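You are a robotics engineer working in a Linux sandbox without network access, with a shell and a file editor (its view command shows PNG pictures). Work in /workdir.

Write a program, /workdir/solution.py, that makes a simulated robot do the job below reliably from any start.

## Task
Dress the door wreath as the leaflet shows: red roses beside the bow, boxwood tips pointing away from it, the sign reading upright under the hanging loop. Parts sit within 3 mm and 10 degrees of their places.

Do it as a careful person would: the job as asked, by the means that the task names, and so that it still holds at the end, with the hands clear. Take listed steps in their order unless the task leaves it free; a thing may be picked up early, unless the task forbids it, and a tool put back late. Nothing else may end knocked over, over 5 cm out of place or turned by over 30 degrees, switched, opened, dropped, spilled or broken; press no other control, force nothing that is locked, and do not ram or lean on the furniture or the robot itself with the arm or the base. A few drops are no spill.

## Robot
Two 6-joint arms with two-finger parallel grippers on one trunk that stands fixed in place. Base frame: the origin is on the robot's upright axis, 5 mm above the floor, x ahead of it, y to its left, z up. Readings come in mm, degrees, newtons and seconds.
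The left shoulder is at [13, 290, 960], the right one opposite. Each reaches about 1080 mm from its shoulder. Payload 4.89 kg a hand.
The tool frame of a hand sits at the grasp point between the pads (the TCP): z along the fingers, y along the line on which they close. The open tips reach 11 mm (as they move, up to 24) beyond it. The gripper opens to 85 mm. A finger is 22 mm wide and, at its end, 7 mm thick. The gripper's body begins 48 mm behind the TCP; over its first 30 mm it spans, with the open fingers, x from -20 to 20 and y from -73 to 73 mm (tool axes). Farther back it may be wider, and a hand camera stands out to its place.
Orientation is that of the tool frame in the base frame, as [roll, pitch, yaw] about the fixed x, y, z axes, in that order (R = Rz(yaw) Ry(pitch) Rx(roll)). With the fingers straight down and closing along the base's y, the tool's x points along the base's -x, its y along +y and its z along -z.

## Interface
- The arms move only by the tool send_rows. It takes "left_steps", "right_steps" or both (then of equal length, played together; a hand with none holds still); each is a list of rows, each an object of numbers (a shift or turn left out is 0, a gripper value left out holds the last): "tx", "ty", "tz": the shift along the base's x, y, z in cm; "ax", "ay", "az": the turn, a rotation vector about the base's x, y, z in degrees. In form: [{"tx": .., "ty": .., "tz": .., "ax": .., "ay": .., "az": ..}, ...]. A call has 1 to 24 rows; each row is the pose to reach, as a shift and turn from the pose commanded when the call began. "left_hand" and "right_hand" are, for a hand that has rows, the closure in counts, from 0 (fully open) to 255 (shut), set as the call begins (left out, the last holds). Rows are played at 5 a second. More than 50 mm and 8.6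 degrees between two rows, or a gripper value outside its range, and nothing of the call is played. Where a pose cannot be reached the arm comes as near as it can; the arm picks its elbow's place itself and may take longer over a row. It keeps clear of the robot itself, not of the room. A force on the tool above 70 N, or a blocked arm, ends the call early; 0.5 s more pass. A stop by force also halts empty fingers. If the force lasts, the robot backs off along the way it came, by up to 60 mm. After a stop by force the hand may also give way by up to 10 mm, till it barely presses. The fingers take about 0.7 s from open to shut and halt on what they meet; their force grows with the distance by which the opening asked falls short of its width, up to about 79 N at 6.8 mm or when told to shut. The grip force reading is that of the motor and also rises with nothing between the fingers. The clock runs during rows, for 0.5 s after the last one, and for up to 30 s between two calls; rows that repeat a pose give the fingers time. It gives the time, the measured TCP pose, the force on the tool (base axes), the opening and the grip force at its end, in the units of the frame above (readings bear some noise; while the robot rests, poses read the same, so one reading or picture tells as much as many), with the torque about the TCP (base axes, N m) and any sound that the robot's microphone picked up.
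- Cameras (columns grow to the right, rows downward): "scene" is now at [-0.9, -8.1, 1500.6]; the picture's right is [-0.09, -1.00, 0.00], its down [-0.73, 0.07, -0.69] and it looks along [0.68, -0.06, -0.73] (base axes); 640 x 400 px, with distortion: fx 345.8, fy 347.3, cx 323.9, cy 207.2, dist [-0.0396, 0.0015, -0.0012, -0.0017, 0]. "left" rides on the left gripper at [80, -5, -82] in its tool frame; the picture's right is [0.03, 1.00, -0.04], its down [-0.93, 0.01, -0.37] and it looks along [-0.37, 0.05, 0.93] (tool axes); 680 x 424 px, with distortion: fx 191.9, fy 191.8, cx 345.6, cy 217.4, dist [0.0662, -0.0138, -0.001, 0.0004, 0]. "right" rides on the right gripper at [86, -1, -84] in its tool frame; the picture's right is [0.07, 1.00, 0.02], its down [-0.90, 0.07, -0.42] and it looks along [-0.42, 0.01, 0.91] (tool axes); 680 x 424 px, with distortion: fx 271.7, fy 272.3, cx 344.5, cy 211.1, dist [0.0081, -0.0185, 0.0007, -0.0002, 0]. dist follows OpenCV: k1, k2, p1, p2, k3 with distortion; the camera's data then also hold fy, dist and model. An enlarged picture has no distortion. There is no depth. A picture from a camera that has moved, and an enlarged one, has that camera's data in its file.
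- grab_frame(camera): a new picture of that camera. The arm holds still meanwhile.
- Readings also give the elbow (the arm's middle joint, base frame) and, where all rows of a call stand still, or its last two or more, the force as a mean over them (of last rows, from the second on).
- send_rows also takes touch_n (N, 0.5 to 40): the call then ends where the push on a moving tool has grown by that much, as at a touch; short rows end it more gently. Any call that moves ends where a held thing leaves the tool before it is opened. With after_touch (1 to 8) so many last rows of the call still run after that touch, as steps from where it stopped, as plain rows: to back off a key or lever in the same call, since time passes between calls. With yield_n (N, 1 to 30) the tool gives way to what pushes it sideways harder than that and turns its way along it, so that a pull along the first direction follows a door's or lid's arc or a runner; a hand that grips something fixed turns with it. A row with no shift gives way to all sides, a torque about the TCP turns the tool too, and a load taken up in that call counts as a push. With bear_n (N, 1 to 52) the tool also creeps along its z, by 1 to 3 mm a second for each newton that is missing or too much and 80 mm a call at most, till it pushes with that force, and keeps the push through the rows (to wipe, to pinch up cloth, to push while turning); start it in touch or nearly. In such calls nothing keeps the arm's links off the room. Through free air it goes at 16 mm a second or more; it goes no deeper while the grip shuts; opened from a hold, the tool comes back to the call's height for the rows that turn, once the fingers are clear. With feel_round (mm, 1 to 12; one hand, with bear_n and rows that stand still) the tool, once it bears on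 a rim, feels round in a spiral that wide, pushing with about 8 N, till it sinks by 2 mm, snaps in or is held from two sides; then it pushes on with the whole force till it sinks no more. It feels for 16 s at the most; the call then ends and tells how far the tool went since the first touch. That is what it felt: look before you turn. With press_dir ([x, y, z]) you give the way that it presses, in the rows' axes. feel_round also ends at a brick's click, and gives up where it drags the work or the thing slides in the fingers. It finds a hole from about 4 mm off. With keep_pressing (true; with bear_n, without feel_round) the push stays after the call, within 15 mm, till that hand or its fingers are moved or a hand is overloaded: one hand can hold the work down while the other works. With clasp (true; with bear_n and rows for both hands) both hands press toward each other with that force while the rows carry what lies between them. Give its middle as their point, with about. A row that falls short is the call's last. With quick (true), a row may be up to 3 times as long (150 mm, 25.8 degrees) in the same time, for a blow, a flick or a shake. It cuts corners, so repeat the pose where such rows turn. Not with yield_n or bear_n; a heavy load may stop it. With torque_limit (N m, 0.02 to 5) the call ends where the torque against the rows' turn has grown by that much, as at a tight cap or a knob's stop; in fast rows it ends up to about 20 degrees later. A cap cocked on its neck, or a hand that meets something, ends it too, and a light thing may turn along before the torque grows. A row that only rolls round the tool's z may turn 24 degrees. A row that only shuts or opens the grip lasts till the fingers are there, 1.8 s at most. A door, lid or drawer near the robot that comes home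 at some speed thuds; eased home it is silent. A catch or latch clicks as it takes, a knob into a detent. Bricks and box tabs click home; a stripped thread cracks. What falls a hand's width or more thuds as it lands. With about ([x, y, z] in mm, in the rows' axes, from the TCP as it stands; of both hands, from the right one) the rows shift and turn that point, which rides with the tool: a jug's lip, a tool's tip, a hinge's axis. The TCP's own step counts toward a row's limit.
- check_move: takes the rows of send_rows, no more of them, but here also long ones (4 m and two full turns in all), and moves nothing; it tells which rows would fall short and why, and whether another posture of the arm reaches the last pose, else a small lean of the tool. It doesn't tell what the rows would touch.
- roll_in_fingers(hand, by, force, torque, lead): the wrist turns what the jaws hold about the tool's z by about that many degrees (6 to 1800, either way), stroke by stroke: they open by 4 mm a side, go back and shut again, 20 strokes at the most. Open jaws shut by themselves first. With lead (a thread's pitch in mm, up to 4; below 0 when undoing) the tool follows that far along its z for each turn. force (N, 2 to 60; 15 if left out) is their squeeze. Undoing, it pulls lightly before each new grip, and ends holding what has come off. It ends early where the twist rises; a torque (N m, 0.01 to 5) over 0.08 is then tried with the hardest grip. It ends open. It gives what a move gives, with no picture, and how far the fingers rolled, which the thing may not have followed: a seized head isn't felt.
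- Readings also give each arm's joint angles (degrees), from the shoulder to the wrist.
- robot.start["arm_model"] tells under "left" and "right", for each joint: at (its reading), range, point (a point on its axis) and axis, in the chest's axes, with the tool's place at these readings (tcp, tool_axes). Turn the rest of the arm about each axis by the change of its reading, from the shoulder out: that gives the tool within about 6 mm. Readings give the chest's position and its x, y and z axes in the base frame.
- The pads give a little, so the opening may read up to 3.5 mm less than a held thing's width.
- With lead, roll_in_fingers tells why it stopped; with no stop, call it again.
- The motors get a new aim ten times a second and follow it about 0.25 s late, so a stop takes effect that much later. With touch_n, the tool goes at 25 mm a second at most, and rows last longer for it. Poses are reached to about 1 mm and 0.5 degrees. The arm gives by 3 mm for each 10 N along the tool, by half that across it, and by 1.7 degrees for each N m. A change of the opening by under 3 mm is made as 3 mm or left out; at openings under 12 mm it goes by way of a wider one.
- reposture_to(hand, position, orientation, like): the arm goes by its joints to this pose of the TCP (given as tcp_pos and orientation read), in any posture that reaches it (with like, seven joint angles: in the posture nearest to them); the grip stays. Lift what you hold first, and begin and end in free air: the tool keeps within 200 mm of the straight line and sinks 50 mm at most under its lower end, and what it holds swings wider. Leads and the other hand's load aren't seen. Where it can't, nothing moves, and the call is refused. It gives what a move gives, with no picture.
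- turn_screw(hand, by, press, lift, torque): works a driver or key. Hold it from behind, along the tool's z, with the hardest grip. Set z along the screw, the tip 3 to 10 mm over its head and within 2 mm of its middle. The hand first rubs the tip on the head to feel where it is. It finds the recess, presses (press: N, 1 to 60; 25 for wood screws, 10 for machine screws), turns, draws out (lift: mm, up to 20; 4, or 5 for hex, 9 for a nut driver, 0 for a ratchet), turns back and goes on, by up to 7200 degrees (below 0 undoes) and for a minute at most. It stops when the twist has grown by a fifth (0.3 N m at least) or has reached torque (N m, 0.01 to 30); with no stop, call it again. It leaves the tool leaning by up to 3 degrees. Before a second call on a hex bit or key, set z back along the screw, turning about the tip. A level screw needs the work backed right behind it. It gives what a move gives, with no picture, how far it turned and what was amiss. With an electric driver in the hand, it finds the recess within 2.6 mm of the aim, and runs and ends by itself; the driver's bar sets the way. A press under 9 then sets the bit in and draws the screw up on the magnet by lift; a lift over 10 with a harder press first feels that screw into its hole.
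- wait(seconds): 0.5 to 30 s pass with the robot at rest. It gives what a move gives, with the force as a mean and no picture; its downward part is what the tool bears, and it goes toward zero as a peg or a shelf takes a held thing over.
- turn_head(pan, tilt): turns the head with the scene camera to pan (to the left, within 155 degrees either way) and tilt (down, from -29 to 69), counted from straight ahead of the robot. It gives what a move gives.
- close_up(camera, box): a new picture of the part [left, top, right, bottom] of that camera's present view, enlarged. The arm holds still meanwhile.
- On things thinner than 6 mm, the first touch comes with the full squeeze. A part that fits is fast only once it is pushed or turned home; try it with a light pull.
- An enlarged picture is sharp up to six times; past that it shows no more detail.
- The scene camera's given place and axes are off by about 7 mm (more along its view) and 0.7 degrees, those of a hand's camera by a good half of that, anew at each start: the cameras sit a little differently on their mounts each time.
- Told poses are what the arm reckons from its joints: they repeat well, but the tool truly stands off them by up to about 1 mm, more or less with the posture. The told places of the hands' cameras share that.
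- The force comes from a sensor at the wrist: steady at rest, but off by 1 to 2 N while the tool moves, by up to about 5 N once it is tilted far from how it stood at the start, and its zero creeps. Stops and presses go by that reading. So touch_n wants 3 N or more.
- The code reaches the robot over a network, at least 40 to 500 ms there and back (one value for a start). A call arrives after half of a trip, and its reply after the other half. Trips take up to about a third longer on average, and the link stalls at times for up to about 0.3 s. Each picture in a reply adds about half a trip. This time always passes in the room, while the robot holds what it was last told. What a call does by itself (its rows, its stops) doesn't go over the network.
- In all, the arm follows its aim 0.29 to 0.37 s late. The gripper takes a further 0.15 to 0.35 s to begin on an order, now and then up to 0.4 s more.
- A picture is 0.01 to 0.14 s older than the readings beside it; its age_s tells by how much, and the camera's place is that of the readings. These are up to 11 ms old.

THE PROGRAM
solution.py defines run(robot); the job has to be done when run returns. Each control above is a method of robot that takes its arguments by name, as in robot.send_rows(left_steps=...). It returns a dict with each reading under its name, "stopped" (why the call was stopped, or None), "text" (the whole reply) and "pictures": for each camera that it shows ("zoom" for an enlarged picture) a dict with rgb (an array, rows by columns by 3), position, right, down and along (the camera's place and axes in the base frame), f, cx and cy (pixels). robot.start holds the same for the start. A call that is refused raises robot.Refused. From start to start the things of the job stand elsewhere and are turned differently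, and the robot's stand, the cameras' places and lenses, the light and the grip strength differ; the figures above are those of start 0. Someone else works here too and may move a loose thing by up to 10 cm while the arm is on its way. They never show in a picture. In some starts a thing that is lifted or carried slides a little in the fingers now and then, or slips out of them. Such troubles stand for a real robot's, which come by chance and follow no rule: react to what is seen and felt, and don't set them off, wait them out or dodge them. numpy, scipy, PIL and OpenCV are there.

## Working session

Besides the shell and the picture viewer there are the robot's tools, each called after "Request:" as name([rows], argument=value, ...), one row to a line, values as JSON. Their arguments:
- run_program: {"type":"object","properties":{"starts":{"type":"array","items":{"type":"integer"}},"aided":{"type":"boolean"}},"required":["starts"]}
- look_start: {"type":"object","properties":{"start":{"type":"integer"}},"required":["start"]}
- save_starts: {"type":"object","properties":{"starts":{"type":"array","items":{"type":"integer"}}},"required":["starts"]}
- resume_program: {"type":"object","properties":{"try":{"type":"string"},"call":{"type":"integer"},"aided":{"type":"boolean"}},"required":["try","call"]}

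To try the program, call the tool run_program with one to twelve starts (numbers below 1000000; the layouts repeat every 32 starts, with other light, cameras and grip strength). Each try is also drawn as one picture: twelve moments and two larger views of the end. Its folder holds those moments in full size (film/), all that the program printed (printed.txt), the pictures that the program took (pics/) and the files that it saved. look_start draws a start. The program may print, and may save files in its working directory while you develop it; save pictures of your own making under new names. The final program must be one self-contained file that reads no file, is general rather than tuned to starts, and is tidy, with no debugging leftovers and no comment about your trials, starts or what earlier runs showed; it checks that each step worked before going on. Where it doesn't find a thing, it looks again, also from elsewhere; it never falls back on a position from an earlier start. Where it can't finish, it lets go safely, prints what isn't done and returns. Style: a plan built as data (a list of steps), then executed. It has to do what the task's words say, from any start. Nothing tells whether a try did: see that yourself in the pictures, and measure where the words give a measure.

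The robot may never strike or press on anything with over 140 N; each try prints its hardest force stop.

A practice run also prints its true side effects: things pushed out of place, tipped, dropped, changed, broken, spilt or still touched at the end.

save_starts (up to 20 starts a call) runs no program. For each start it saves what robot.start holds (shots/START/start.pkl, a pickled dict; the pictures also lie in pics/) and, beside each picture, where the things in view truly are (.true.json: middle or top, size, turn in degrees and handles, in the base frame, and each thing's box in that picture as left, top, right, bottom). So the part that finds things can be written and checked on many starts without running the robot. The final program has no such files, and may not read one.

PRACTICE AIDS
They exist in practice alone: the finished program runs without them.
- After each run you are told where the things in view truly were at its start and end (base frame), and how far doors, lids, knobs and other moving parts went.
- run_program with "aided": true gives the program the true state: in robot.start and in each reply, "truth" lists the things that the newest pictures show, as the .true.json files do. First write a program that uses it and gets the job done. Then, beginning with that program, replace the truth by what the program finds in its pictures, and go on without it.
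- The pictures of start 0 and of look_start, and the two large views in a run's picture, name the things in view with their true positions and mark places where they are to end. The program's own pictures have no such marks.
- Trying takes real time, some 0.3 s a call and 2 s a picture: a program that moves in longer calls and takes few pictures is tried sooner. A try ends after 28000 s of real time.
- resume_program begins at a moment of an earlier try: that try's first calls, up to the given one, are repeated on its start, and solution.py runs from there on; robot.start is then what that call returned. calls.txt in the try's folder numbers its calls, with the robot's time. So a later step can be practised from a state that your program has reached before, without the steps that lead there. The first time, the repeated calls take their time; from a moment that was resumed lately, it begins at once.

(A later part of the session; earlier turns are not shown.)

```bash
cd /workdir; cat w/src/a_geometry.py w/src/d_motion.py
```

```text
"""Dress the door wreath as its leaflet shows.

The hand cameras are first calibrated on the holes of the wreath frame. Each part is then found
from several sides, picked up, measured in the fingers by the other hand's camera and lowered
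into its place by feel. A pick that lies too far over is first laid down more upright.
Lengths are in mm, angles in degrees, poses are 4 x 4 matrices.
"""
from contextlib import suppress
from copy import copy
from dataclasses import dataclass
from functools import cached_property
from itertools import islice, product
from operator import itemgetter

import cv2
import numpy as np
from scipy import ndimage
from scipy.optimize import least_squares, minimize
from scipy.spatial import ConvexHull
from scipy.spatial.transform import Rotation

# ------------------------------------------------------------------------------------ the plan


# Proportions of the kit; all of them are multiplied by the scale measured on the frame.
HOLE_CIRCLE, INNER_RADIUS, OUTER_RADIUS, FRAME_HEIGHT = 108.0, 87.0, 128.5, 17.0
PEG_X, PEG_Y, PEG_HEIGHT = 107.75, 7.2, 14.0
SIGN_LENGTH, SIGN_WIDTH, SIGN_THICKNESS = 243.0, 31.0, 7.8
LETTERS = [(-91.2, -66.1), (-57.5, -41.6), (-32.4, -18.0), (-9.7, 8.0), (16.8, 36.3), (45.4, 65.4),
           (75.0, 90.8)]
STEM_LENGTH, STEM_WIDTH = 13.9, 6.9
FELT_HEIGHT, RAIL_HEIGHT = 9.5, 22.5

CLUTTER_HEIGHT = 55.0  # the hands travel above this, clear of what lies on the table
DESK_HEIGHT = 760.0  # a usual desk, only to aim the first look; the true height is measured


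@dataclass(frozen=True)
class Seat:
    """A place on the frame: the kind of part it takes, its angle from the frame's x axis (y points
    to the hanging loop), the turn of that part and the distance from the frame's middle."""
    name: str
    kind: str
    angle: float
    turn: float = 0.0
    radius: float = HOLE_CIRCLE


PLAN = [
    {"do": "find_frame", "says": "find the wreath frame"},
    {"do": "find_leaflet", "says": "find the leaflet's stand"},
    {"do": "calibrate", "says": "calibrate the hand cameras"},
    {"do": "fit_parts", "says": "put the sign on its pegs", "seats": [
        Seat("sign", "sign", 90.0, radius=PEG_Y)]},
    {"do": "fit_parts", "says": "fit the bow", "seats": [
        Seat("bow", "bow", 270.0)]},
    {"do": "fit_parts", "says": "fit the red roses beside the bow", "seats": [
        Seat("left red rose", "red", 234.65),
        Seat("right red rose", "red", 305.35)]},
    {"do": "fit_parts", "says": "fit the boxwood, tips away from the bow", "seats": [
        Seat("lower left boxwood", "boxwood", 207.5, 117.5),
        Seat("lower right boxwood", "boxwood", 332.5, 62.5),
        Seat("upper left boxwood", "boxwood", 146.5, 56.5),
        Seat("upper right boxwood", "boxwood", 33.5, 123.5)]},
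    {"do": "fit_parts", "says": "fit the berries", "seats": [
        Seat("left berries", "berry", 120.0),
        Seat("right berries", "berry", 60.0)]},
    {"do": "fit_parts", "says": "fit the cream roses by the loop", "seats": [
        Seat("left cream rose", "cream", 100.7),
        Seat("right cream rose", "cream", 79.3)]},
    {"do": "check_wreath", "says": "check the finished wreath"},
    {"do": "withdraw", "says": "take the hands away"},
]
SIGN_SEAT, *HOLES = [seat for step in PLAN for seat in step.get("seats", [])]


class Setback(Exception):
    """A move or a measurement did not work out; the step may be tried anew."""


class NoWay(Setback):
    """An arm cannot get where it is wanted; nothing has been touched."""


class Missing(Setback):
    """A part has been looked for all over the table."""


# ------------------------------------------------------------------------------------ geometry

UP = np.array([0.0, 0.0, 1.0])
TOOL_DOWN = np.diag([-1.0, 1.0, -1.0])
inv = np.linalg.inv


def norm(v):
    return np.linalg.norm(v, axis=-1)


def unit(v):
    v = np.asarray(v, float)
    return v / np.maximum(norm(v), 1e-9)[..., None]


def rot(axes, angles):
    angles = np.asarray(angles, float)
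    if len(axes) == 1 and angles.ndim == 1:
        angles = angles[:, None]
    return Rotation.from_euler(axes, angles, degrees=True).as_matrix()


def turn(vector):
    return Rotation.from_rotvec(vector, degrees=True).as_matrix()


def turn_between(a, b):
    """The rotation vector, in the outer frame, that takes pose a to pose b."""
    change = b[..., :3, :3] @ np.swapaxes(a[..., :3, :3], -1, -2)
    return Rotation.from_matrix(change).as_rotvec(degrees=True)


def angle_between(a, b):
    return np.degrees(np.arccos(np.clip(np.sum(unit(a) * unit(b), -1), -1, 1)))


def heading(v):
    return np.degrees(np.arctan2(v[..., 1], v[..., 0]))


def direction(azimuth, slant):
    """The unit vector that leans from the vertical by slant, toward azimuth."""
    a, s = np.broadcast_arrays(np.radians(azimuth), np.radians(slant))
    return np.stack([np.sin(s) * np.cos(a), np.sin(s) * np.sin(a), np.cos(s)], -1)


def pose(axes=np.eye(3), at=(0, 0, 0)):
    axes, at = np.asarray(axes, float), np.asarray(at, float)
    out = np.zeros(np.broadcast_shapes(axes.shape[:-2], at.shape[:-1]) + (4, 4))
    out[..., :3, :3], out[..., :3, 3], out[..., 3, 3] = axes, at, 1
    return out


def nudge(v):
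    """The pose of a rotation vector followed by a shift."""
    return pose(turn(v[..., :3]), v[..., 3:6])


def swing(a, b):
    """The least rotation that takes direction a to direction b."""
    axis = unit(np.cross(a, b) + np.cross(a, (1e-7, 2e-7, 0)))
    return turn(axis * angle_between(a, b)[..., None])


def righted(frame):
    """A pose, turned about its origin till its z points up."""
    return pose(swing(frame[..., :3, 2], UP) @ frame[..., :3, :3], frame[..., :3, 3])


def shifted(frame, by):
    return pose(frame[..., :3, :3], frame[..., :3, 3] + by)


def carry(frame, points):
    """Points given in a frame (or in each of many), expressed in the outer frame."""
    points = np.asarray(points, float)
    if points.ndim == 1:
        return frame[..., :3, :3] @ points + frame[..., :3, 3]
    return points @ np.swapaxes(frame[..., :3, :3], -1, -2) + frame[..., None, :3, 3]


def grid(*axes):
    return np.stack(np.meshgrid(*axes, indexing="ij"), -1).astype(float)


def disc(radius):
    size = 2 * int(round(radius)) + 1
    return cv2.getStructuringElement(cv2.MORPH_ELLIPSE, (size, size))


def planar_fit(model, seen, scaled=False):
    """The level pose (and scale) that best lays model points onto seen points."""
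    a, b = model[:, 0] + 1j * model[:, 1], seen[:, 0] + 1j * seen[:, 1]
    factor = np.vdot(a - a.mean(), b - b.mean()) / np.vdot(a - a.mean(), a - a.mean())
    if not scaled:
        factor /= abs(factor)
    at = b.mean() - factor * a.mean()
    height = np.mean(seen[:, 2] - model[:, 2])
    return pose(rot("z", np.angle(factor, deg=True)), [at.real, at.imag, height]), abs(factor)


# ------------------------------------------------------------------------------------ the arms

SIDE = {"left": 1, "right": -1}
OTHER = {"left": "right", "right": "left"}
UPPER_ARM, FOREARM, WRIST_OFFSET, WRIST_LINK, HAND_LENGTH = 425.0, 392.2, 134.0, 100.0, 242.0
FULL_OPENING = 85.0


def shoulder(hand):
    return np.array([60.0, 420.0 * SIDE[hand], 960.0])


def posture(hand, tools):
    """Arm angles (heading, shoulder, elbow, wrist pitch, lean, roll) for tool poses, and whether
    each lies well inside the joints' ranges and away from the singular postures."""
    tools = tools.reshape(-1, 4, 4)
    wrist = tools[:, :3, 3] - HAND_LENGTH * tools[:, :3, 2] - shoulder(hand)
    out = np.maximum(norm(wrist[:, :2]), WRIST_OFFSET + 1)
    facing = heading(wrist) + SIDE[hand] * np.degrees(np.arcsin(WRIST_OFFSET / out))
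    m = rot("z", -facing) @ tools[:, :3, :3] @ TOOL_DOWN
    pitch = np.arctan2(m[:, 0, 2], m[:, 2, 2])
    lean = -np.arcsin(np.clip(m[:, 1, 2], -1, 1))
    roll = np.arctan2(m[:, 1, 0], m[:, 1, 1])
    x = np.sqrt(out ** 2 - WRIST_OFFSET ** 2) - WRIST_LINK * np.cos(pitch)
    z = wrist[:, 2] + WRIST_LINK * np.sin(pitch)
    cosine = (x * x + z * z - UPPER_ARM ** 2 - FOREARM ** 2) / (2 * UPPER_ARM * FOREARM)
    elbow = np.arccos(np.clip(cosine, -1, 1))
    lift = np.arctan2(x, z) - np.arctan2(FOREARM * np.sin(elbow),
                                         UPPER_ARM + FOREARM * np.cos(elbow))
    q = np.column_stack([facing, np.degrees([lift, elbow, pitch, lean, roll]).T])
    fine = ((q[:, 2] > 16) & (q[:, 2] < 152) & (x > 140) & (abs(q[:, 3]) < 80)
            & (abs(q[:, 4]) < 66) & (abs(q[:, 5]) < 171))
    return q, fine


def arm_links(hand, q):
    """Tool poses for arm angles, and balls (middles, radii) that cover the arm's links."""
    ahead, aside = direction(q[:, 0], 90), SIDE[hand] * direction(q[:, 0] - 90, 90)
    root = shoulder(hand) + 0 * ahead
    elbow = root + UPPER_ARM * direction(q[:, 0], q[:, 1])
    cuff = elbow + FOREARM * direction(q[:, 0], q[:, 1] + q[:, 2])
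    link = direction(q[:, 0], 90 + q[:, 3])
    bend = cuff + WRIST_OFFSET * aside
    axes = rot("z", q[:, 0]) @ rot("YXZ", q[:, 3:]) @ TOOL_DOWN
    tools = pose(axes, bend + WRIST_LINK * link + HAND_LENGTH * axes[:, :, 2])
    rods = [(root, root + 150 * aside, 75, 2), (root + 138 * aside, elbow + 138 * aside, 65, 5),
            (elbow, cuff, 50, 7), (cuff - 20 * aside, bend, 44, 3),
            (bend - 25 * link, bend + 50 * link, 46, 2)]
    middles = [a + (b - a) * t for a, b, _, n in rods for t in np.linspace(0, 1, n)]
    return tools, np.stack(middles, 1), np.array([r for _, _, r, n in rods for _ in range(n)])


def tip_reach(opening):
    """How far the fingertips stand beyond the TCP at this opening."""
    return np.sqrt(57.0 ** 2 - (opening / 2 - 6.2) ** 2) - 33.0


def finger_balls(opening):
    tip, half = tip_reach(opening), opening / 2
    one = [(0, half + 4, tip - 9, 13), (0, half + 8, tip - 29, 14), (0, half + 14, tip - 48, 17)]
    return np.array([(x, side * y, z, r) for side in (1, -1) for x, y, z, r in one])


def body_balls(opening):
    """Balls (x, y, z, radius in the tool frame) over the knuckles, palm, wrist and camera."""
    knuckles = [(0, side * y, z, r) for side in (1, -1)
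                for y, z, r in [(opening / 4 + 33, -48, 22), (48, -75, 25)]]
    return np.array(knuckles + [(0, 0, -72, 26), (0, 0, -105, 41), (0, 0, -140, 42),
                                (0, 0, -180, 42), (0, 0, -225, 45), (0, 0, -265, 46),
                                (87, 0, -94, 30), (55, 0, -118, 26)], float)


def finger_points(opening):
    """Points on the surface of both fingers, in the tool frame."""
    tip, half = tip_reach(opening), opening / 2
    sections = [(0, 10.5, 7), (7, 11, 12), (14, 11, 14), (24, 11, 14), (36, 11, 16), (48, 14, 27)]
    return np.array([(x * wide, side * (half + y * thick), tip - back)
                     for back, wide, thick in sections for side in (1, -1)
                     for x, y in product((-1, 0, 1), (0, 1))])


def gripper_blocks(tool, opening):
    """Convex bodies that make up the fingers and the palm."""
    tip, half = tip_reach(opening), opening / 2
    sections = [(tip, 11, half, half + 7), (tip - 7, 11, half, half + 15),
                (tip - 38, 11, half, half + 16), (tip - 46, 20, half, half + 28), (-80, 20, 6, 73)]
    blocks = [[(x * wide, side * y, z) for z, wide, *ys in pair for x in (1, -1) for y in ys]
              for pair in zip(sections, sections[1:]) for side in (1, -1)]
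    blocks.append(list(product((-20, 20), (-25, 25), (-46, -80))))
    return [carry(tool, corners) for corners in blocks]


# ------------------------------------------------------------------------------------ motion


def box_distance(points, low, high):
    return norm(np.maximum(np.maximum(np.subtract(low, points), points - np.asarray(high)), 0))


class Room:
    """What the arms have to keep clear of."""

    def __init__(self, middle, table):
        self.middle, self.table, self.stand = middle, table, None

    def stand_distance(self, points):
        if self.stand is None:
            return np.where(norm((points - self.middle)[..., :2]) < 150, np.inf,
                            points[..., 2] - self.table - 285)
        sheet, half, length = self.stand
        local = (points - sheet[:3, 3]) @ sheet[:3, :3]
        behind = (points - sheet[:3, 3]) @ np.cross(UP, sheet[:3, 0])
        wedge = np.maximum(box_distance(local, (-half, -300, -300), (half, length, 0)),
                           points[..., 2] - self.table - length * sheet[2, 1])
        return np.minimum(wedge - 10, 260 - behind)

    def sheet_patches(self):
        """The leaflet's face, as small convex bodies."""
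        if self.stand is None:
            return []
        sheet, half, length = self.stand
        xs, ys = np.linspace(-half, half, 7), np.linspace(12, length, 5)
        return [carry(sheet, block(xs[i:i + 2], ys[j:j + 2], [0])) for i, j in np.ndindex(6, 4)]

    def clearance(self, points, floor):
        """Distance to the things on the table (as high as floor), to the leaflet, to whatever
        stands beyond the work, and to the robot's trunk."""
        height = points[..., 2] - self.table
        beyond = np.maximum(640 - norm((points - self.middle)[..., :2]), height - 220)
        room = np.where(points[..., 0] < 300, np.inf, np.minimum(beyond, self.stand_distance(points)))
        trunk = np.minimum(box_distance(points, (-120, -620, 600), (220, 620, 810)),
                           box_distance(points, (-100, -100, 0), (90, 100, 1600)))
        return np.minimum.reduce([height - floor, room, trunk])


class Arms:
    """Moves the arms along checked paths and takes pictures with the hand cameras."""

    def __init__(self, robot):
        self.robot, self.state, self.room = robot, robot.start, None
        self.lens = {camera: Shot(camera, data) for camera, data in robot.start["pictures"].items()}
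        self.mount = {hand: inv(self.tool(hand)) @ self.lens[hand].pose for hand in SIDE}
        self.correction = {hand: np.eye(4) for hand in SIDE}
        self.tint = {hand: Tint() for hand in SIDE}
        self.load = {hand: np.zeros((0, 4)) for hand in SIDE}
        self.dice = np.random.default_rng(0)

    def tool(self, hand):
        return pose(rot("xyz", self.state[hand + "_orientation"]), self.state[hand + "_tcp_pos"])

    def opening(self, hand):
        return float(np.clip(self.state[hand + "_width"], 0, FULL_OPENING))

    def force(self, hand):
        return np.array(self.state[hand + "_ft_force"], float)

    def angles(self, hand):
        return posture(hand, self.tool(hand))[0][0]

    def effort(self, hand, tools, start=None):
        """Roughly the seconds that it takes to reach each pose."""
        start = self.tool(hand) if start is None else start
        change = abs(posture(hand, tools)[0] - posture(hand, start)[0])
        return np.maximum(norm(change[:, 3:]) / 40, norm(tools[..., :3, 3] - start[..., :3, 3]) / 230)

    def balls(self, hand, tool):
        """Balls over a whole arm and what it holds."""
        _, middles, radii = arm_links(hand, posture(hand, tool)[0])
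        opening = self.opening(hand)
        own = np.vstack([finger_balls(opening), body_balls(opening), self.load[hand]])
        return np.vstack([middles[0], carry(tool, own[:, :3])]), np.r_[radii, own[:, 3]]

    def clearance(self, hand, tools, opening=None, low=False, other=True, load=None):
        """The free space round the arm at each pose, minus infinity where it is out of reach.
        With low, the hand and its load may go down among the things on the table. The other
        arm counts where it is (True), not at all (False) or at a given pose."""
        tools = tools.reshape(-1, 4, 4)
        q, fine = posture(hand, tools)
        result = np.full(len(tools), -np.inf)
        if not fine.any():
            return result
        tools = tools[fine]
        opening = self.opening(hand) if opening is None else opening
        _, links, link_radii = arm_links(hand, q[fine])
        body = body_balls(opening)
        ends = np.vstack([finger_balls(opening), self.load[hand] if load is None else load])
        own = np.vstack([body, ends])
        middles = np.concatenate([links, carry(tools, own[:, :3])], 1)
        radii = np.r_[link_radii, own[:, 3]]
        floor = np.full(len(radii), CLUTTER_HEIGHT)
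        if low:
            floor[len(link_radii):], floor[-len(ends):] = 3, -100
        free = (self.room.clearance(middles, floor) - radii).min(1)

        def gap(a, a_radii, b, b_radii):
            squares = (np.sum(a * a, -1)[..., None] + np.sum(b * b, -1)[..., None, :]
                       - 2 * a @ np.swapaxes(b, -1, -2))
            return (np.sqrt(np.maximum(squares, 0)) - a_radii[:, None] - b_radii).min((1, 2))

        free = np.minimum(free, gap(middles[:, len(link_radii):], own[:, 3],
                                    links[:, :13], link_radii[:13]) - 10)
        if other is not False:
            there = self.tool(OTHER[hand]) if other is True else other
            free = np.minimum(free, gap(middles, radii, *self.balls(OTHER[hand], there)) - 20)
        result[fine] = free
        return result

    def play(self, hand, path, **options):
        """Send poses as rows; gives the reason if the robot stopped early."""
        start = self.tool(hand)
        for first in range(0, len(path), 24):
            piece = np.asarray(path[first:first + 24])
            steps = np.hstack([(piece[:, :3, 3] - start[:3, 3]) / 10, turn_between(start, piece)])
            rows = [dict(zip(("tx", "ty", "tz", "ax", "ay", "az"), map(float, s))) for s in steps]
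            try:
                self.state = self.robot.send_rows(**{hand + "_steps": rows}, **options)
            except self.robot.Refused as refusal:
                raise Setback(f"a move was refused: {refusal}") from refusal
            if self.state["stopped"]:
                return self.state["stopped"]
            start = piece[-1]
        return None

    def line(self, hand, goal, step=30.0, rest=1, **options):
        """Go straight to a pose, by so many mm a row."""
        return self.play(hand, straight(self.tool(hand), goal, step)[1:] + [goal] * rest, **options)

    def set_opening(self, hand, opening):
        self.play(hand, [self.tool(hand)], **{hand + "_hand": closure(opening)})
        self.state = self.robot.wait(seconds=0.5)

    def gripping(self, hand, force=3.0):
        return self.state[hand + "_grasp_force"] > force and self.opening(hand) > 4

    def grip(self, hand, opening):
        """Shut the fingers to an opening, and a little more till they hold firmly."""
        for less in (0, 4, 8):
            self.set_opening(hand, opening - less)
            if self.gripping(hand, 10.0):
                return

    def route(self, hand, goal, tries=None):
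        """A free path of poses to the goal, or None. The straight way is tried first."""
        start = self.tool(hand)
        need = min(0.0, self.clearance(hand, start)[0] - 1.0)
        need = max(need, -25.0)

        def detours():
            yield []
            for rise in (50, 120, 220):
                top = max(start[2, 3], goal[2, 3]) + rise
                vias = [shifted(end, UP * (top - end[2, 3])) for end in (start, goal)]
                yield from ([vias[0]], [vias[1]], vias)
            ends = posture(hand, np.array([start, goal]))[0]
            for _ in range(25):
                q = ends[0] + (ends[1] - ends[0]) * self.dice.uniform(0, 1, 6)
                q += self.dice.normal((0, -15, 8, 0, 0, 0), (10, 10, 15, 15, 15, 10))
                yield list(arm_links(hand, q[None])[0])

        for vias in islice(detours(), tries):
            stops = [start, *vias, goal]
            if not posture(hand, np.array(stops[1:]))[1].all():
                continue
            for direct in (True, False):
                path = np.concatenate([sweep(hand, a, b, direct) for a, b in zip(stops, stops[1:])])
                dense = np.concatenate([path, halfway(np.concatenate([[start], path]))[1:]])
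                if self.clearance(hand, dense).min() >= need:
                    return list(path)
        return None

    def go(self, hand, goal, rest=2, opening=None, make_way=True):
        """Move through free air. The other arm is sent aside where there is no way round it, or
        where a load would have to be carried high."""
        path = self.route(hand, goal, tries=4 if len(self.load[hand]) else None)
        if path is None and make_way and not len(self.load[OTHER[hand]]):
            with suppress(NoWay):
                self.park(OTHER[hand])
            path = self.route(hand, goal)
        if path is None:
            raise NoWay(f"no free path for the {hand} arm")
        options = {} if opening is None else {hand + "_hand": closure(opening)}
        stopped = self.play(hand, path + [goal] * rest, **options)
        if stopped:
            raise Setback(stopped)
        if norm(self.tool(hand)[:3, 3] - goal[:3, 3]) > 6:
            log("SHORT", posture(hand, goal)[0], self.angles(hand), self.state[hand + "_joint angles"], self.state["text"][:300])
            raise NoWay(f"the {hand} arm fell short of its goal")

    def park(self, hand):
        """Draw an arm up and back, to its own side of the work."""
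        toward = heading(self.room.middle - shoulder(hand))
        places = grid(toward + SIDE[hand] * np.array([50, 40, 30]), [480, 420], [330, 400],
                      [self.angles(hand)[5] * 0.5, 0]).reshape(-1, 4)
        at = shoulder(hand) + places[:, 1:2] * direction(places[:, 0], 90)
        at[:, 2] = self.room.table + places[:, 2]
        tools = pose(rot("z", places[:, 0] + SIDE[hand] * 17 + places[:, 3]) @ TOOL_DOWN, at)
        free = self.clearance(hand, tools) > 0
        if not free.any():
            raise NoWay(f"no place to rest the {hand} arm")
        self.go(hand, tools[np.argmax(free)], rest=0, make_way=False)

    def viewpoints(self, hand, target, distance, azimuth, slant, roll=None, avoid=()):
        """Tool poses, best first, whose camera sees the target from about the given direction
        (and from well apart from the directions to avoid), with their costs."""
        count = 1500
        wish = direction(azimuth, slant)
        sight = unit(wish + self.dice.normal(size=(count, 3)) * self.dice.uniform(0, 0.6, (count, 1)))
        away = distance * self.dice.uniform(1, 1.25, count)
        axes = (swing(UP, sight) @ rot("z", self.dice.uniform(0, 360, count)) @ TOOL_DOWN
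                @ rot("x", -self.dice.uniform(5, 14, count)))
        tools = pose(axes, target + sight * away[:, None]) @ inv(self.mount[hand])
        q, fine = posture(hand, tools)
        cost = angle_between(sight, wish) / 6 + 0.5 * self.effort(hand, tools) + (away / distance - 1) * 3
        if roll is not None:
            cost += abs(q[:, 5] - roll) / 15
        for used in avoid:
            cost += np.maximum(42 - angle_between(sight, used), 0) / 2.5
        order = np.flatnonzero(fine & (sight[:, 2] > 0.5))
        order = order[np.argsort(cost[order])]
        order = order[self.clearance(hand, tools[order], FULL_OPENING, other=False) > 5]
        return tools[order], cost[order]

    def look(self, hand, target, radius, distance, azimuth, slant, **wishes):
        """Move a hand camera to see a target, and take its picture."""
        tools, _ = self.viewpoints(hand, target, distance, azimuth, slant, **wishes)
        if not len(tools):
            raise NoWay(f"the {hand} camera cannot get a view")
        tools = tools[:12]
        free = self.clearance(hand, tools) > 5
        if not free[:4].any() and not len(self.load[OTHER[hand]]):
            self.park(OTHER[hand])
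            free = self.clearance(hand, tools) > 5
        self.go(hand, tools[np.argmax(free)], opening=None if len(self.load[hand]) else FULL_OPENING)
        return self.shoot(hand, target, radius)

    def shoot(self, hand, target, radius, holder=None):
        """An enlarged picture, from where the hand is, of a ball round the target. A picture of
        what a hand (the holder) has in its fingers gets its pose in that tool's frame."""
        lens = self.lens[hand]
        lens.pose = self.tool(hand) @ self.mount[hand] @ self.correction[hand]
        middle, half = lens.project(target), max(radius * lens.pixels_per_mm(target), 20)
        low, high = np.maximum(middle - half, 0), np.minimum(middle + half, lens.size)
        if np.any(high - low < 10):
            raise NoWay("the target is out of the camera's view")
        try:
            reply = self.robot.close_up(camera=hand, box=[int(v) for v in (*low, *high)])
        except self.robot.Refused as refusal:
            raise Setback(f"a picture was refused: {refusal}") from refusal
        shot = Shot(hand, reply["pictures"]["zoom"], self.correction[hand], self.tint[hand])
        for arm in SIDE:
            fingers = shot.covered(gripper_blocks(self.tool(arm), self.opening(arm)), 1.5)
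            if arm == holder:
                shot.screened = fingers
            else:
                shot.hidden |= fingers
        if holder is None:
            shot.hide(self.room.sheet_patches())
            if len(self.load[hand]):
                shot.hide([carry(self.tool(hand), self.load[hand][:, :3])], 4)
            shot.hide([middle + radius * carry(pose(shot.pose[:3, :3]), turned((1, 0)))
                       for middle, radius in zip(*self.balls(OTHER[hand], self.tool(OTHER[hand])))])
        else:
            shot.pose = inv(self.tool(holder)) @ shot.pose
        return shot

    def station(self, holder):
        """Where one hand shows its load to the other's camera: (holder's poses, onlooker's pose).
        The holder points down and rolls; the onlooker sees the load level, between its fingers."""
        onlooker, options = OTHER[holder], []
        for _ in range(40):
            offset = self.dice.normal(size=3) * (90, 90, 0)
            spot = np.array([*self.room.middle[:2], self.room.table + 128]) + offset
            outward = offset @ unit(self.room.middle - self.room.stand[0][:3, 3])
            facing = posture(holder, pose(TOOL_DOWN, spot))[0][0, 0]
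            shown = pose(rot("z", facing + np.array([-114, -38, 38, 114])) @ TOOL_DOWN, spot)
            if self.clearance(holder, np.concatenate([shown, shifted(shown, 50 * UP)]), other=False,
                              load=np.array([[0, 0, 0, 60.0]])).min() < 5:
                continue
            azimuth, dip, away = self.dice.uniform((0, 30, 200), (360, 42, 260), (120, 3)).T
            sight = direction(azimuth, 90)
            axes = rot("ZY", np.column_stack([azimuth, 90 + dip]))
            tools = pose(axes, spot - 28 * UP - sight * away[:, None]) @ pose(at=-self.mount[onlooker][:3, 3])
            free = np.min([self.clearance(onlooker, tools, FULL_OPENING, other=there)
                           for there in [*shown, *halfway(shown), *shifted(shown[::3], 50 * UP)]], axis=0)
            q = posture(onlooker, tools)[0]
            beyond = spot + sight[:, None] * np.arange(50, 600, 50)[:, None]
            cost = (away / 60 + norm(offset) / 80 + max(outward, 0) / 30 + norm(q[:, 3:5]) / 40
                    + ramp(free, 25, 5) + 2 * ramp(self.room.stand_distance(beyond).min(1), 90, 0))
            cost[free < 5] = np.inf
            options.append((cost.min(), shown, tools[np.argmin(cost)]))
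        cost, shown, watching = min(options, key=itemgetter(0), default=(np.inf, None, None))
        if not np.isfinite(cost):
            raise NoWay("no room to show a part to the other camera")
        return shown, watching


def closure(opening):
    """The gripper's counts for an opening."""
    return int(round(np.interp(opening, (0, FULL_OPENING), (255, 0))))


def straight(start, goal, step):
    shift, twist = goal[:3, 3] - start[:3, 3], turn_between(start, goal)
    count = int(max(1, np.ceil(norm(shift) / step), np.ceil(norm(twist) / 8)))
    share = np.linspace(0, 1, count + 1)[:, None]
    return list(pose(turn(twist * share) @ start[:3, :3], start[:3, 3] + shift * share))


def rolled(start, goal):
    """Rows to a goal; those that only roll the tool may be longer."""
    if norm((goal - start)[:3, 3]) > 2:
        return straight(start, goal, 30)[1:]
    angle = turn_between(start, goal) @ start[:3, 2]
    return list(start @ pose(rot("z", np.linspace(0, angle, int(abs(angle) / 20) + 2)[1:])))


def halfway(path):
    a, b = path[:-1], path[1:]
    return pose(turn(turn_between(a, b) / 2) @ a[:, :3, :3], (a[:, :3, 3] + b[:, :3, 3]) / 2)


def sweep(hand, start, goal, direct):
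    """Rows from one pose to another that turn the joints evenly; with direct, the TCP keeps to
    the straight line."""
    ends = posture(hand, np.array([start, goal]))[0]
    count = 1
    while True:
        share = np.linspace(0, 1, count + 1)[:, None]
        path = arm_links(hand, ends[0] + (ends[1] - ends[0]) * share)[0]
        if direct:
            path[:, :3, 3] = start[:3, 3] + (goal[:3, 3] - start[:3, 3]) * share
        longest = max(norm(np.diff(path[:, :3, 3], axis=0)).max() / 46,
                      norm(turn_between(path[:-1], path[1:])).max() / 8.2)
        if longest <= 1:
            return path[1:]
        count = max(count + 1, int(count * longest))
```

```bash
cd /workdir; cat w/src/e_grasp.py
```

```text
# ------------------------------------------------------------------------------------ grasps


class Relief:
    """The heights of whatever lies on the table round a point."""
    CELL, REACH = 2.5, 200.0

    def __init__(self, middle, frame):
        steps = np.arange(-self.REACH, self.REACH + 1, self.CELL)
        self.frame = frame
        self.ground = grid(steps, steps, [0])[:, :, 0] + (*middle[:2], frame.table)
        self.height = np.zeros(self.ground.shape[:2])

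    def ceiling(self, shot):
        """For each pixel, the greatest height that a thing of its colour can have."""
        colours, density = shot.colours, shot.local_density(self.frame.table)
        cream = cv2.morphologyEx(colours["cream"], cv2.MORPH_OPEN, disc(4 * density))
        paint = cv2.morphologyEx(cv2.medianBlur(colours["paint"], 5), cv2.MORPH_CLOSE, disc(4 * density))
        wood = colours["wood"] * (1 - shot.floor(self.frame.table))
        heights = [(colours["felt"], FELT_HEIGHT), (wood, RAIL_HEIGHT),
                   (paint, RAIL_HEIGHT + SIGN_THICKNESS), (cream, 44), (colours["dark"], 44),
                   (colours["red"], CLUTTER_HEIGHT), (colours["leaf"], CLUTTER_HEIGHT)]
        ceiling = np.max([(layer > 0.5) * np.float32(height) for layer, height in heights], axis=0)
        return self.frame.scale * cv2.morphologyEx(ceiling, cv2.MORPH_CLOSE, disc(1.5 * density))

    def carve(self, overview, close=(), without=()):
        """Leave standing what no picture shows to be empty. Close pictures overrule the older
        overview, and the bodies given as without do not count."""
        levels = np.arange(0.5, CLUTTER_HEIGHT / self.CELL) * self.CELL
        points = self.ground[:, :, None] + levels[:, None] * UP
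        limit, count = common_view(overview, map(self.ceiling, overview), points)
        limit[count == 0] = RAIL_HEIGHT
        if close:
            own = [shot.covered(without, 2.5) for shot in close]
            ceilings = [np.maximum(self.ceiling(shot), 99.0 * mask) for shot, mask in zip(close, own)]
            near, count = common_view(close, ceilings, points)
            limit = np.where(count > 1, near, limit)
            behind = sum(shot.sample(mask, points) for shot, mask in zip(close, own))
            limit[(behind >= 3) | (limit == 99)] = 0
        self.height = np.max((limit > levels) * (levels + self.CELL / 2), axis=2)
        self.height = ndimage.grey_opening(self.height, (2, 2))
        return self

    def add_wreath(self, bodies):
        """Put in the frame and the convex bodies of the parts that sit on it."""
        scale = self.frame.scale
        local = carry(inv(self.frame.pose), self.ground)[..., :2] / scale
        ring = (norm(local) > INNER_RADIUS) & (norm(local) < OUTER_RADIUS)
        self.height[ring & (self.height < scale * RAIL_HEIGHT + self.CELL)] = scale * FRAME_HEIGHT
        for side in (1, -1):
            self.height[norm(local - (side * PEG_X, PEG_Y)) < 4] = scale * (FRAME_HEIGHT + PEG_HEIGHT)
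        for corners in bodies:
            near = norm((self.ground - corners.mean(0))[..., :2]) < norm(np.ptp(corners, axis=0))
            faces = ConvexHull(np.vstack([corners, corners - CLUTTER_HEIGHT * UP])).equations
            room = -(self.ground[near] @ faces[:, :3].T + faces[:, 3])
            roofs = faces[:, 2] > 1e-3
            top = (room[:, roofs] / faces[roofs, 2]).min(1, initial=CLUTTER_HEIGHT)
            within = (room - top[:, None] * faces[:, 2]).min(1) > -0.3
            self.height[near] = np.maximum(self.height[near], top * within)
        return self

    @cached_property
    def distances(self):
        """Signed distances to the relief, on a grid of boxes that stands on the table."""
        levels = np.arange(0.5, 42) * self.CELL
        above = levels - self.height[..., None]
        outside, inside = (ndimage.distance_transform_edt(side) for side in (above > 0, above <= 0))
        rough = self.CELL * np.where(above > 0, outside - 0.5, 0.5 - inside)
        return np.where(abs(above) < abs(rough) + self.CELL / 2, above, rough)

    def distance(self, points):
        cells = (points - self.ground[0, 0]) / self.CELL - 0.5 * UP
        found = ndimage.map_coordinates(self.distances, np.moveaxis(cells, -1, 0), order=1, mode="nearest")
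        return np.maximum(found, points[..., 2] - self.frame.table - self.height.max())

    def clearance(self, tools, opening):
        """The free space round the hand at each pose; far below zero where it meets the table."""
        fingers, body = carry(tools, finger_points(opening)), body_balls(opening)
        free = np.minimum(self.distance(fingers).min(1),
                          (self.distance(carry(tools, body[:, :3])) - body[:, 3]).min(1))
        return np.where(fingers[..., 2].min(1) < self.frame.table + 1.2, -99, free)


def crowding(clearance, wanted=4.0):
    return (np.maximum(wanted - clearance, 0) / 2) ** 2


def tilt(tools):
    return angle_between(tools[..., :3, 2], -UP)


def backed(tools, by):
    return tools @ pose(at=-by * UP)


def spins(shape):
    """The turns about the stem that leave a shape as it is."""
    return pose(rot("z", np.arange(0, 360, 15 if shape.kind.round else 360)))


def holds(shape):
    """Tool poses in a part's frame that pinch it, with the points pinched, widths and costs."""
    found = []
    for pinch in shape.kind.pinches:
        point, width = shape.scale * np.array(pinch.point), shape.scale * pinch.width
        base = [rot("z", 90), np.eye(3), rot("x", 90)][pinch.axis] @ TOOL_DOWN
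        for flip, swivel, depth, aside in product((0,) if shape.kind.round else (0, 180),
                                                  range(-180, 180, 12), pinch.depths, (0, -4, 4)):
            tool = pose(base @ rot("ZY", (flip, swivel)), point)
            found.append((tool @ pose(at=(aside, 0, shape.scale * depth - tip_reach(width))), point, width,
                          pinch.cost + 0.35 * (pinch.depths[0] - depth) + 0.2 * abs(aside)))
    return [np.array(column) for column in zip(*found)]


@dataclass
class Grasp:
    hand: str
    shape: Shape
    tool: np.ndarray
    held: np.ndarray
    width: float
    opening: float
    direct: bool
    lift: list = None


class Planner:
    """Chooses how a part is taken, seated or laid down."""
    RELEASE = 6.0

    def __init__(self, arms, frame, overview, seated):
        self.arms, self.frame, self.overview, self.seated = arms, frame, overview, seated
        self.wreath = Relief(frame.middle, frame).add_wreath(seated)
        self.loose = Relief(frame.middle, frame).carve(overview).add_wreath(seated)

    def strain(self, hand, tools, opening):
        """The cost of working at each pose with an arm; infinite where that cannot be done."""
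        nothing = np.zeros((0, 4))
        free = self.arms.clearance(hand, tools, opening, low=True, other=False, load=nothing)
        hover = shifted(backed(tools, 25), 45 * UP)
        free = np.minimum(free, self.arms.clearance(hand, hover, opening, True, False, nothing))
        q = posture(hand, tools)[0]
        cost = (q[:, 5] / 170) ** 4 + ramp(q[:, 2], 40, 15) + ramp(free, 15, 0)
        return np.where(free > 0, cost, np.inf)

    def seatings(self, hand, shape, holds, width, seats):
        """For each hold, the best way to seat the part: (cost, seat number, tool pose). The tool
        may stop a little short, where the stem is guided and the part drops the rest."""
        places = np.array([self.frame.seat(seat) for seat in seats])[:, None] @ spins(shape)
        shorts = np.array([0.0, 2.0, 4.0, 6.0])
        tools = (places[:, :, None] @ pose(at=shorts[:, None] * UP)) @ holds[:, None, None, None]
        cost = (tilt(tools) / 25) ** 2 + 0.5 * shorts + 0.25 * np.arange(len(seats))[:, None, None]
        tools, cost = tools.reshape(-1, 4, 4), cost.ravel()
        cost[tilt(tools) > 62] = np.inf
        for opening in (width - 3, width + self.RELEASE):
            live = np.isfinite(cost)
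            free = self.wreath.clearance(tools[live], opening)
            cost[live] += np.where(free > 0, crowding(free, 2.5), np.inf)
        live = np.isfinite(cost)
        cost[live] += np.minimum(0.5 * crowding(self.loose.clearance(tools[live], opening), 0), 6)
        cost[live] += self.strain(hand, tools[live], opening)
        cost, tools = cost.reshape(len(holds), -1), tools.reshape(len(holds), -1, 4, 4)
        best, rows = cost.argmin(1), np.arange(len(holds))
        return cost[rows, best], best * len(seats) // cost.shape[1], tools[rows, best]

    def grasp(self, shape, where, shots, seats, failed):
        """The best grasp of a part that lies at where, unlike those that have failed."""
        relief = Relief(where[:3, 3], self.frame).carve(self.overview, shots, shape.bodies(where))
        relief.add_wreath(self.seated)
        in_part, points, widths, costs = holds(shape)
        attitudes = rot("YX", grid(np.arange(-32, 59, 6), np.arange(-42, 43, 14)).reshape(-1, 2))
        leftover = angle_between(in_part[:, None, 2, :3], (attitudes @ TOOL_DOWN)[:, 2]).min(1)
        best_cost, best = np.inf, None
        for width in np.unique(widths):
            mine = np.flatnonzero(widths == width)
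            skews = np.array([0, -11, 11, -22, 22])
            pivots = pose(in_part[mine, :3, :3], points[mine])
            skewed = pivots[:, None] @ pose(rot("x", skews)) @ (inv(pivots) @ in_part[mine])[:, None]
            tools = where @ spins(shape) @ skewed[:, :, None]
            cost = costs[mine, None, None] + (skews[:, None] / 11) ** 2 + (tilt(tools) / 35) ** 2
            live = tilt(tools) < 62
            tools, cost, number = tools[live], cost[live], mine[np.nonzero(live)[0]]
            shut = relief.clearance(tools, width)
            tools, cost, number, shut = (values[shut > -9] for values in (tools, cost, number, shut))
            if not len(tools):
                continue
            openings = np.minimum(width + np.array([13, 7]), FULL_OPENING)
            tight = [extra + crowding(np.min([relief.clearance(backed(tools, by), opening)
                                              for by in (0, 12, 25)] + [shut + 2], axis=0))
                     for opening, extra in zip(openings, (0, 1.2))]
            cost += np.min(tight, axis=0)
            used = np.unique(number)
            for hand in SIDE:
                seating = np.full(len(in_part), np.inf)
                seating[used] = self.seatings(hand, shape, in_part[used], width, seats)[0]
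                detour = 13 + leftover / 4
                total = cost + self.strain(hand, tools, openings[0]) + np.minimum(seating, detour)[number]
                for tool in failed:
                    unlike = norm(turn_between(tool, tools)) / 30 + norm((tools - tool)[:, :3, 3]) / 30
                    total += 4 * np.exp(-unlike ** 2)
                i = np.argmin(total)
                if total[i] < best_cost:
                    best_cost = total[i]
                    best = Grasp(hand, shape, tools[i], inv(in_part[number[i]]), width,
                                 openings[np.argmin(tight, axis=0)[i]], (seating < detour)[number[i]])
                    info = (cost[i], shut[i], np.min(tight, axis=0)[i], seating[number[i]], leftover[number[i]])
        if best is None:
            raise Setback(f"no way to take the {shape.name}")
        best.lift = self.lift(best, relief, shots)
        log("grasp", best.hand, best_cost, info, "tilt", tilt(best.tool), "hold", tilt(best.held), best.width, best.opening, best.direct, best.lift[-1][:2])
        return best

    def lift(self, grasp, relief, shots):
        """The shifts by which a part is lifted out; near the table's edge they lead inward."""
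        where = grasp.tool @ grasp.held
        ways = direction(np.arange(0, 360, 15), 90)
        brink = np.any([shot.sample(shot.floor(self.frame.table), relief.ground.mean((0, 1)) + radius * ways)
                        for shot in shots for radius in (40, 60, 80)], axis=0)
        inward = -unit(ways[brink].sum(0))
        rises = [4, 10, 18] if angle_between(where[:3, 2], UP) < 15 else [3, 6]
        for more, far in [([], 70), ([22], 60), ([22, 36], 50), ([25, 50], 0)]:
            path = [z * UP for z in rises + more]
            path += list(np.linspace(path[-1], far * inward + 60 * UP, 5)[1:])
            tools = shifted(grasp.tool, np.linspace(path[-5], path[-1], 12))
            free = np.minimum(relief.clearance(tools, grasp.width),
                              relief.distance(carry(tools @ grasp.held, grasp.shape.corners)).min(1))
            if (free.min() >= min(free[0], 2)
                    and self.arms.clearance(grasp.hand, tools, grasp.width, low=True, other=False).min() > 0):
                break
        return path

    def free_spots(self):
        """Points of bare felt or table, with the free radius round each. They all lie between
        the boards, the frame and the leaflet, and so are sure to be on the table."""
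        spots = []
        sheet, half, _ = self.arms.room.stand
        landmarks = carry(sheet, block((-half, half), [0], [0]))
        for colour, height in (("felt", FELT_HEIGHT), ("grey", 0)):
            layers = [cv2.medianBlur(shot.colours[colour], 5) for shot in self.overview]
            points, values = table_map(self.overview, layers, self.frame, [height], 5.0)
            points, away = points[:, :, 0], norm((points - self.frame.middle)[:, :, 0, :2])
            bare = (values[..., 0] > 0.3) & (away > OUTER_RADIUS) & (away < 450)
            bare &= self.arms.room.stand_distance(points + 30 * UP) > 40
            room = 5.0 * ndimage.distance_transform_edt(bare)
            if colour == "felt":
                landmarks = np.vstack([landmarks, points[(room > 12) | (away < INNER_RADIUS)]])
            sides = ConvexHull(landmarks[:, :2]).equations
            room *= (points[..., :2] @ sides[:, :2].T + sides[:, 2]).max(2) < 0
            spots += [(point, radius) for point, radius
                      in zip(points[::3, ::3].reshape(-1, 3), room[::3, ::3].ravel()) if radius > 25]
        return spots

    def resting(self, grasp):
        """A tool pose that sets the held part on a free spot, as upright as can be."""
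        hand, shape, here = grasp.hand, grasp.shape, self.arms.tool(grasp.hand)[:3, 3]

        def drawback(spot):
            point, radius = spot
            return (abs(norm((point - shoulder(hand))[:2]) - 600) / 100 + norm(point - here) / 300
                    + 6 * ramp(radius, shape.radius + 45, shape.radius))

        axes = rot("ZYX", grid(np.arange(0, 360, 20), np.arange(-66, 67, 4),
                               np.arange(-48, 49, 6)).reshape(-1, 3)) @ TOOL_DOWN
        lean = angle_between(axes @ grasp.held[:3, 2], UP)
        cost = lean / 4 + (tilt(pose(axes)) / 40) ** 2
        keep = np.argsort(cost)[:3000]
        axes, cost = axes[keep], cost[keep]
        middle = axes @ carry(grasp.held, shape.middle)
        lowest = (carry(grasp.held, shape.corners) @ axes[:, 2].T).min(0)
        spots, options = sorted(self.free_spots(), key=drawback), []
        while spots and len(options) < 3:
            point = spots[0][0]
            tools = pose(axes, point - np.column_stack([middle[:, :2], lowest]))
            relief = Relief(point, self.frame).carve(self.overview).add_wreath(self.seated)
            rises = np.array([0, 3, 7])
            tools = pose(at=rises[:, None, None] * UP) @ tools
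            total = (cost + 0.6 * rises[:, None]).ravel() + drawback(spots[0])
            tools = tools.reshape(-1, 4, 4)
            free = relief.clearance(tools, min(grasp.width + 8, FULL_OPENING))
            total += np.where(free > 0, crowding(free, 3), np.inf) + self.strain(hand, tools, grasp.width)
            options.append((total.min(), tools[np.argmin(total)]))
            spots = [spot for spot in spots if norm(spot[0] - point) > 70]
        total, tool = min(options, key=itemgetter(0), default=(np.inf, None))
        if not np.isfinite(total):
            raise Setback("no free spot to lay the part on")
        log("rest", total, tool[:3, 3], "tilt", tilt(tool), "lean", angle_between((tool @ grasp.held)[:3, 2], UP))
        return tool
```

```bash
cd /workdir; w/lg 015_start59 280 500 | tail -70
```

```text
280 s45 feel [0.5 0.3 -0.3] [0.1 -0.1 0.1] None
286 s45 grip 24.4 14.8 13.1 [0.1 -0.2 0.2]
288 s45 rest 18.7 [426 33.1 798] tilt 48 lean 42
298 s45 feel [0.1 -0.1 11.3] [0.9 1.7 0.2] the force on the tool changed
302 s45 SETBACK the bow has to be taken another way
302 s45 guess bow [434 0.5 793]
316 s49 locate bow [432 1.9 770] 64 [83 60 92 85] [0 0.6 0.1 0.2]
316 s49 true found [0.2 -0.5 -1] tilt 64 64 1
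316 s49 grasp left 17.4 [17.3 0 10.2 0 2] tilt 42.7 hold 0 21.4 28.4 True [0 0]
324 s49 SETBACK no free path for the left arm
324 s49 guess bow [439 2.4 780]
337 s53 locate bow [432 1.9 770] 64 [83 59 92 85] [0.2 0.9 0 0.1]
337 s53 true found [-0.1 -0.6 -0.8] tilt 64 64 0.4
337 s53 grasp left 16.8 [16.7 1.1 8.9 0 2] tilt 42.7 hold 0 21.4 28.4 True [0 0]
344 s53 SETBACK no free path for the left arm
344 s53 guess bow [439 2.3 780]
358 s57 locate bow [432 1.7 770] 64 [83 62 92 85] [0.1 0.6 0.1 0]
358 s57 true found [-0.1 -0.6 -1] tilt 64 64 0.9
358 s57 grasp left 15.8 [15.8 0.5 8.6 0 2] tilt 42 hold 0 21.4 28.4 True [0 0]
365 s57 SETBACK no free path for the left arm
365 s57 STEP SETBACK no free path for the left arm
365 s57 guess bow [439 2.3 780]
379 s61 locate bow [433 1.9 770] 64 [83 61 92 85] [0.1 0.8 0.2 0.5]
379 s61 true found [0.2 -0.5 -0.9] tilt 64 64 0.3
379 s61 grasp left 17.5 [17.4 0.4 10.3 0 2] tilt 42 hold 0 21.4 28.4 True [0 0]
386 s61 SETBACK no free path for the left arm
386 s61 guess bow [439 2.3 780]
401 s65 locate bow [432 1.5 770] 64 [83 61 92 86] [0 0.7 0.1 0]
401 s65 true found [0.1 -0.9 -1] tilt 64 64 1.1
401 s65 grasp left 17.9 [17.8 0.1 10.7 0 2] tilt 42.6 hold 0 21.4 28.4 True [0 0]
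408 s65 SETBACK no free path for the left arm
408 s65 guess bow [439 2.1 780]
421 s69 locate bow [432 1.6 770] 64 [83 63 92 86] [0.1 0.3 0.1 0.3]
421 s69 true found [0 -0.7 -0.7] tilt 64 64 0.8
421 s69 grasp left 18.1 [18.1 0.3 10.9 0 2] tilt 42.3 hold 0 21.4 28.4 True [0 0]
428 s69 SETBACK no free path for the left arm
428 s69 guess bow [439 2.2 780]
442 s73 locate bow [432 1.7 770] 64 [82 61 92 86] [0.1 0.5 0.2 0]
442 s73 true found [0 -0.6 -0.8] tilt 64 64 0.9
442 s73 grasp left 18.1 [18 0.3 10.9 0 2] tilt 42.2 hold 0 21.4 28.4 True [0 0]
449 s73 SETBACK no free path for the left arm
449 s73 guess bow [439 2.3 780]
463 s77 locate bow [432 1.6 770] 64 [83 61 92 86] [0 0.4 0.2 0]
463 s77 true found [0.1 -0.8 -1.3] tilt 64 64 0.8
463 s77 grasp left 16.8 [16.7 1 8.9 0 2] tilt 42.4 hold 0 21.4 28.4 True [0 0]
470 s77 SETBACK no free path for the left arm
470 s77 guess bow [439 2.1 780]
483 s81 locate bow [433 2 770] 64 [83 62 92 85] [0 0.4 0.1 0.1]
483 s81 true found [0.2 -0.5 -0.7] tilt 64 64 0.9
483 s81 grasp left 15.7 [15.7 0.6 8.5 0 2] tilt 42.2 hold 0 21.4 28.4 True [0 0]
490 s81 SETBACK no free path for the left arm
490 s81 STEP SETBACK no free path for the left arm
```

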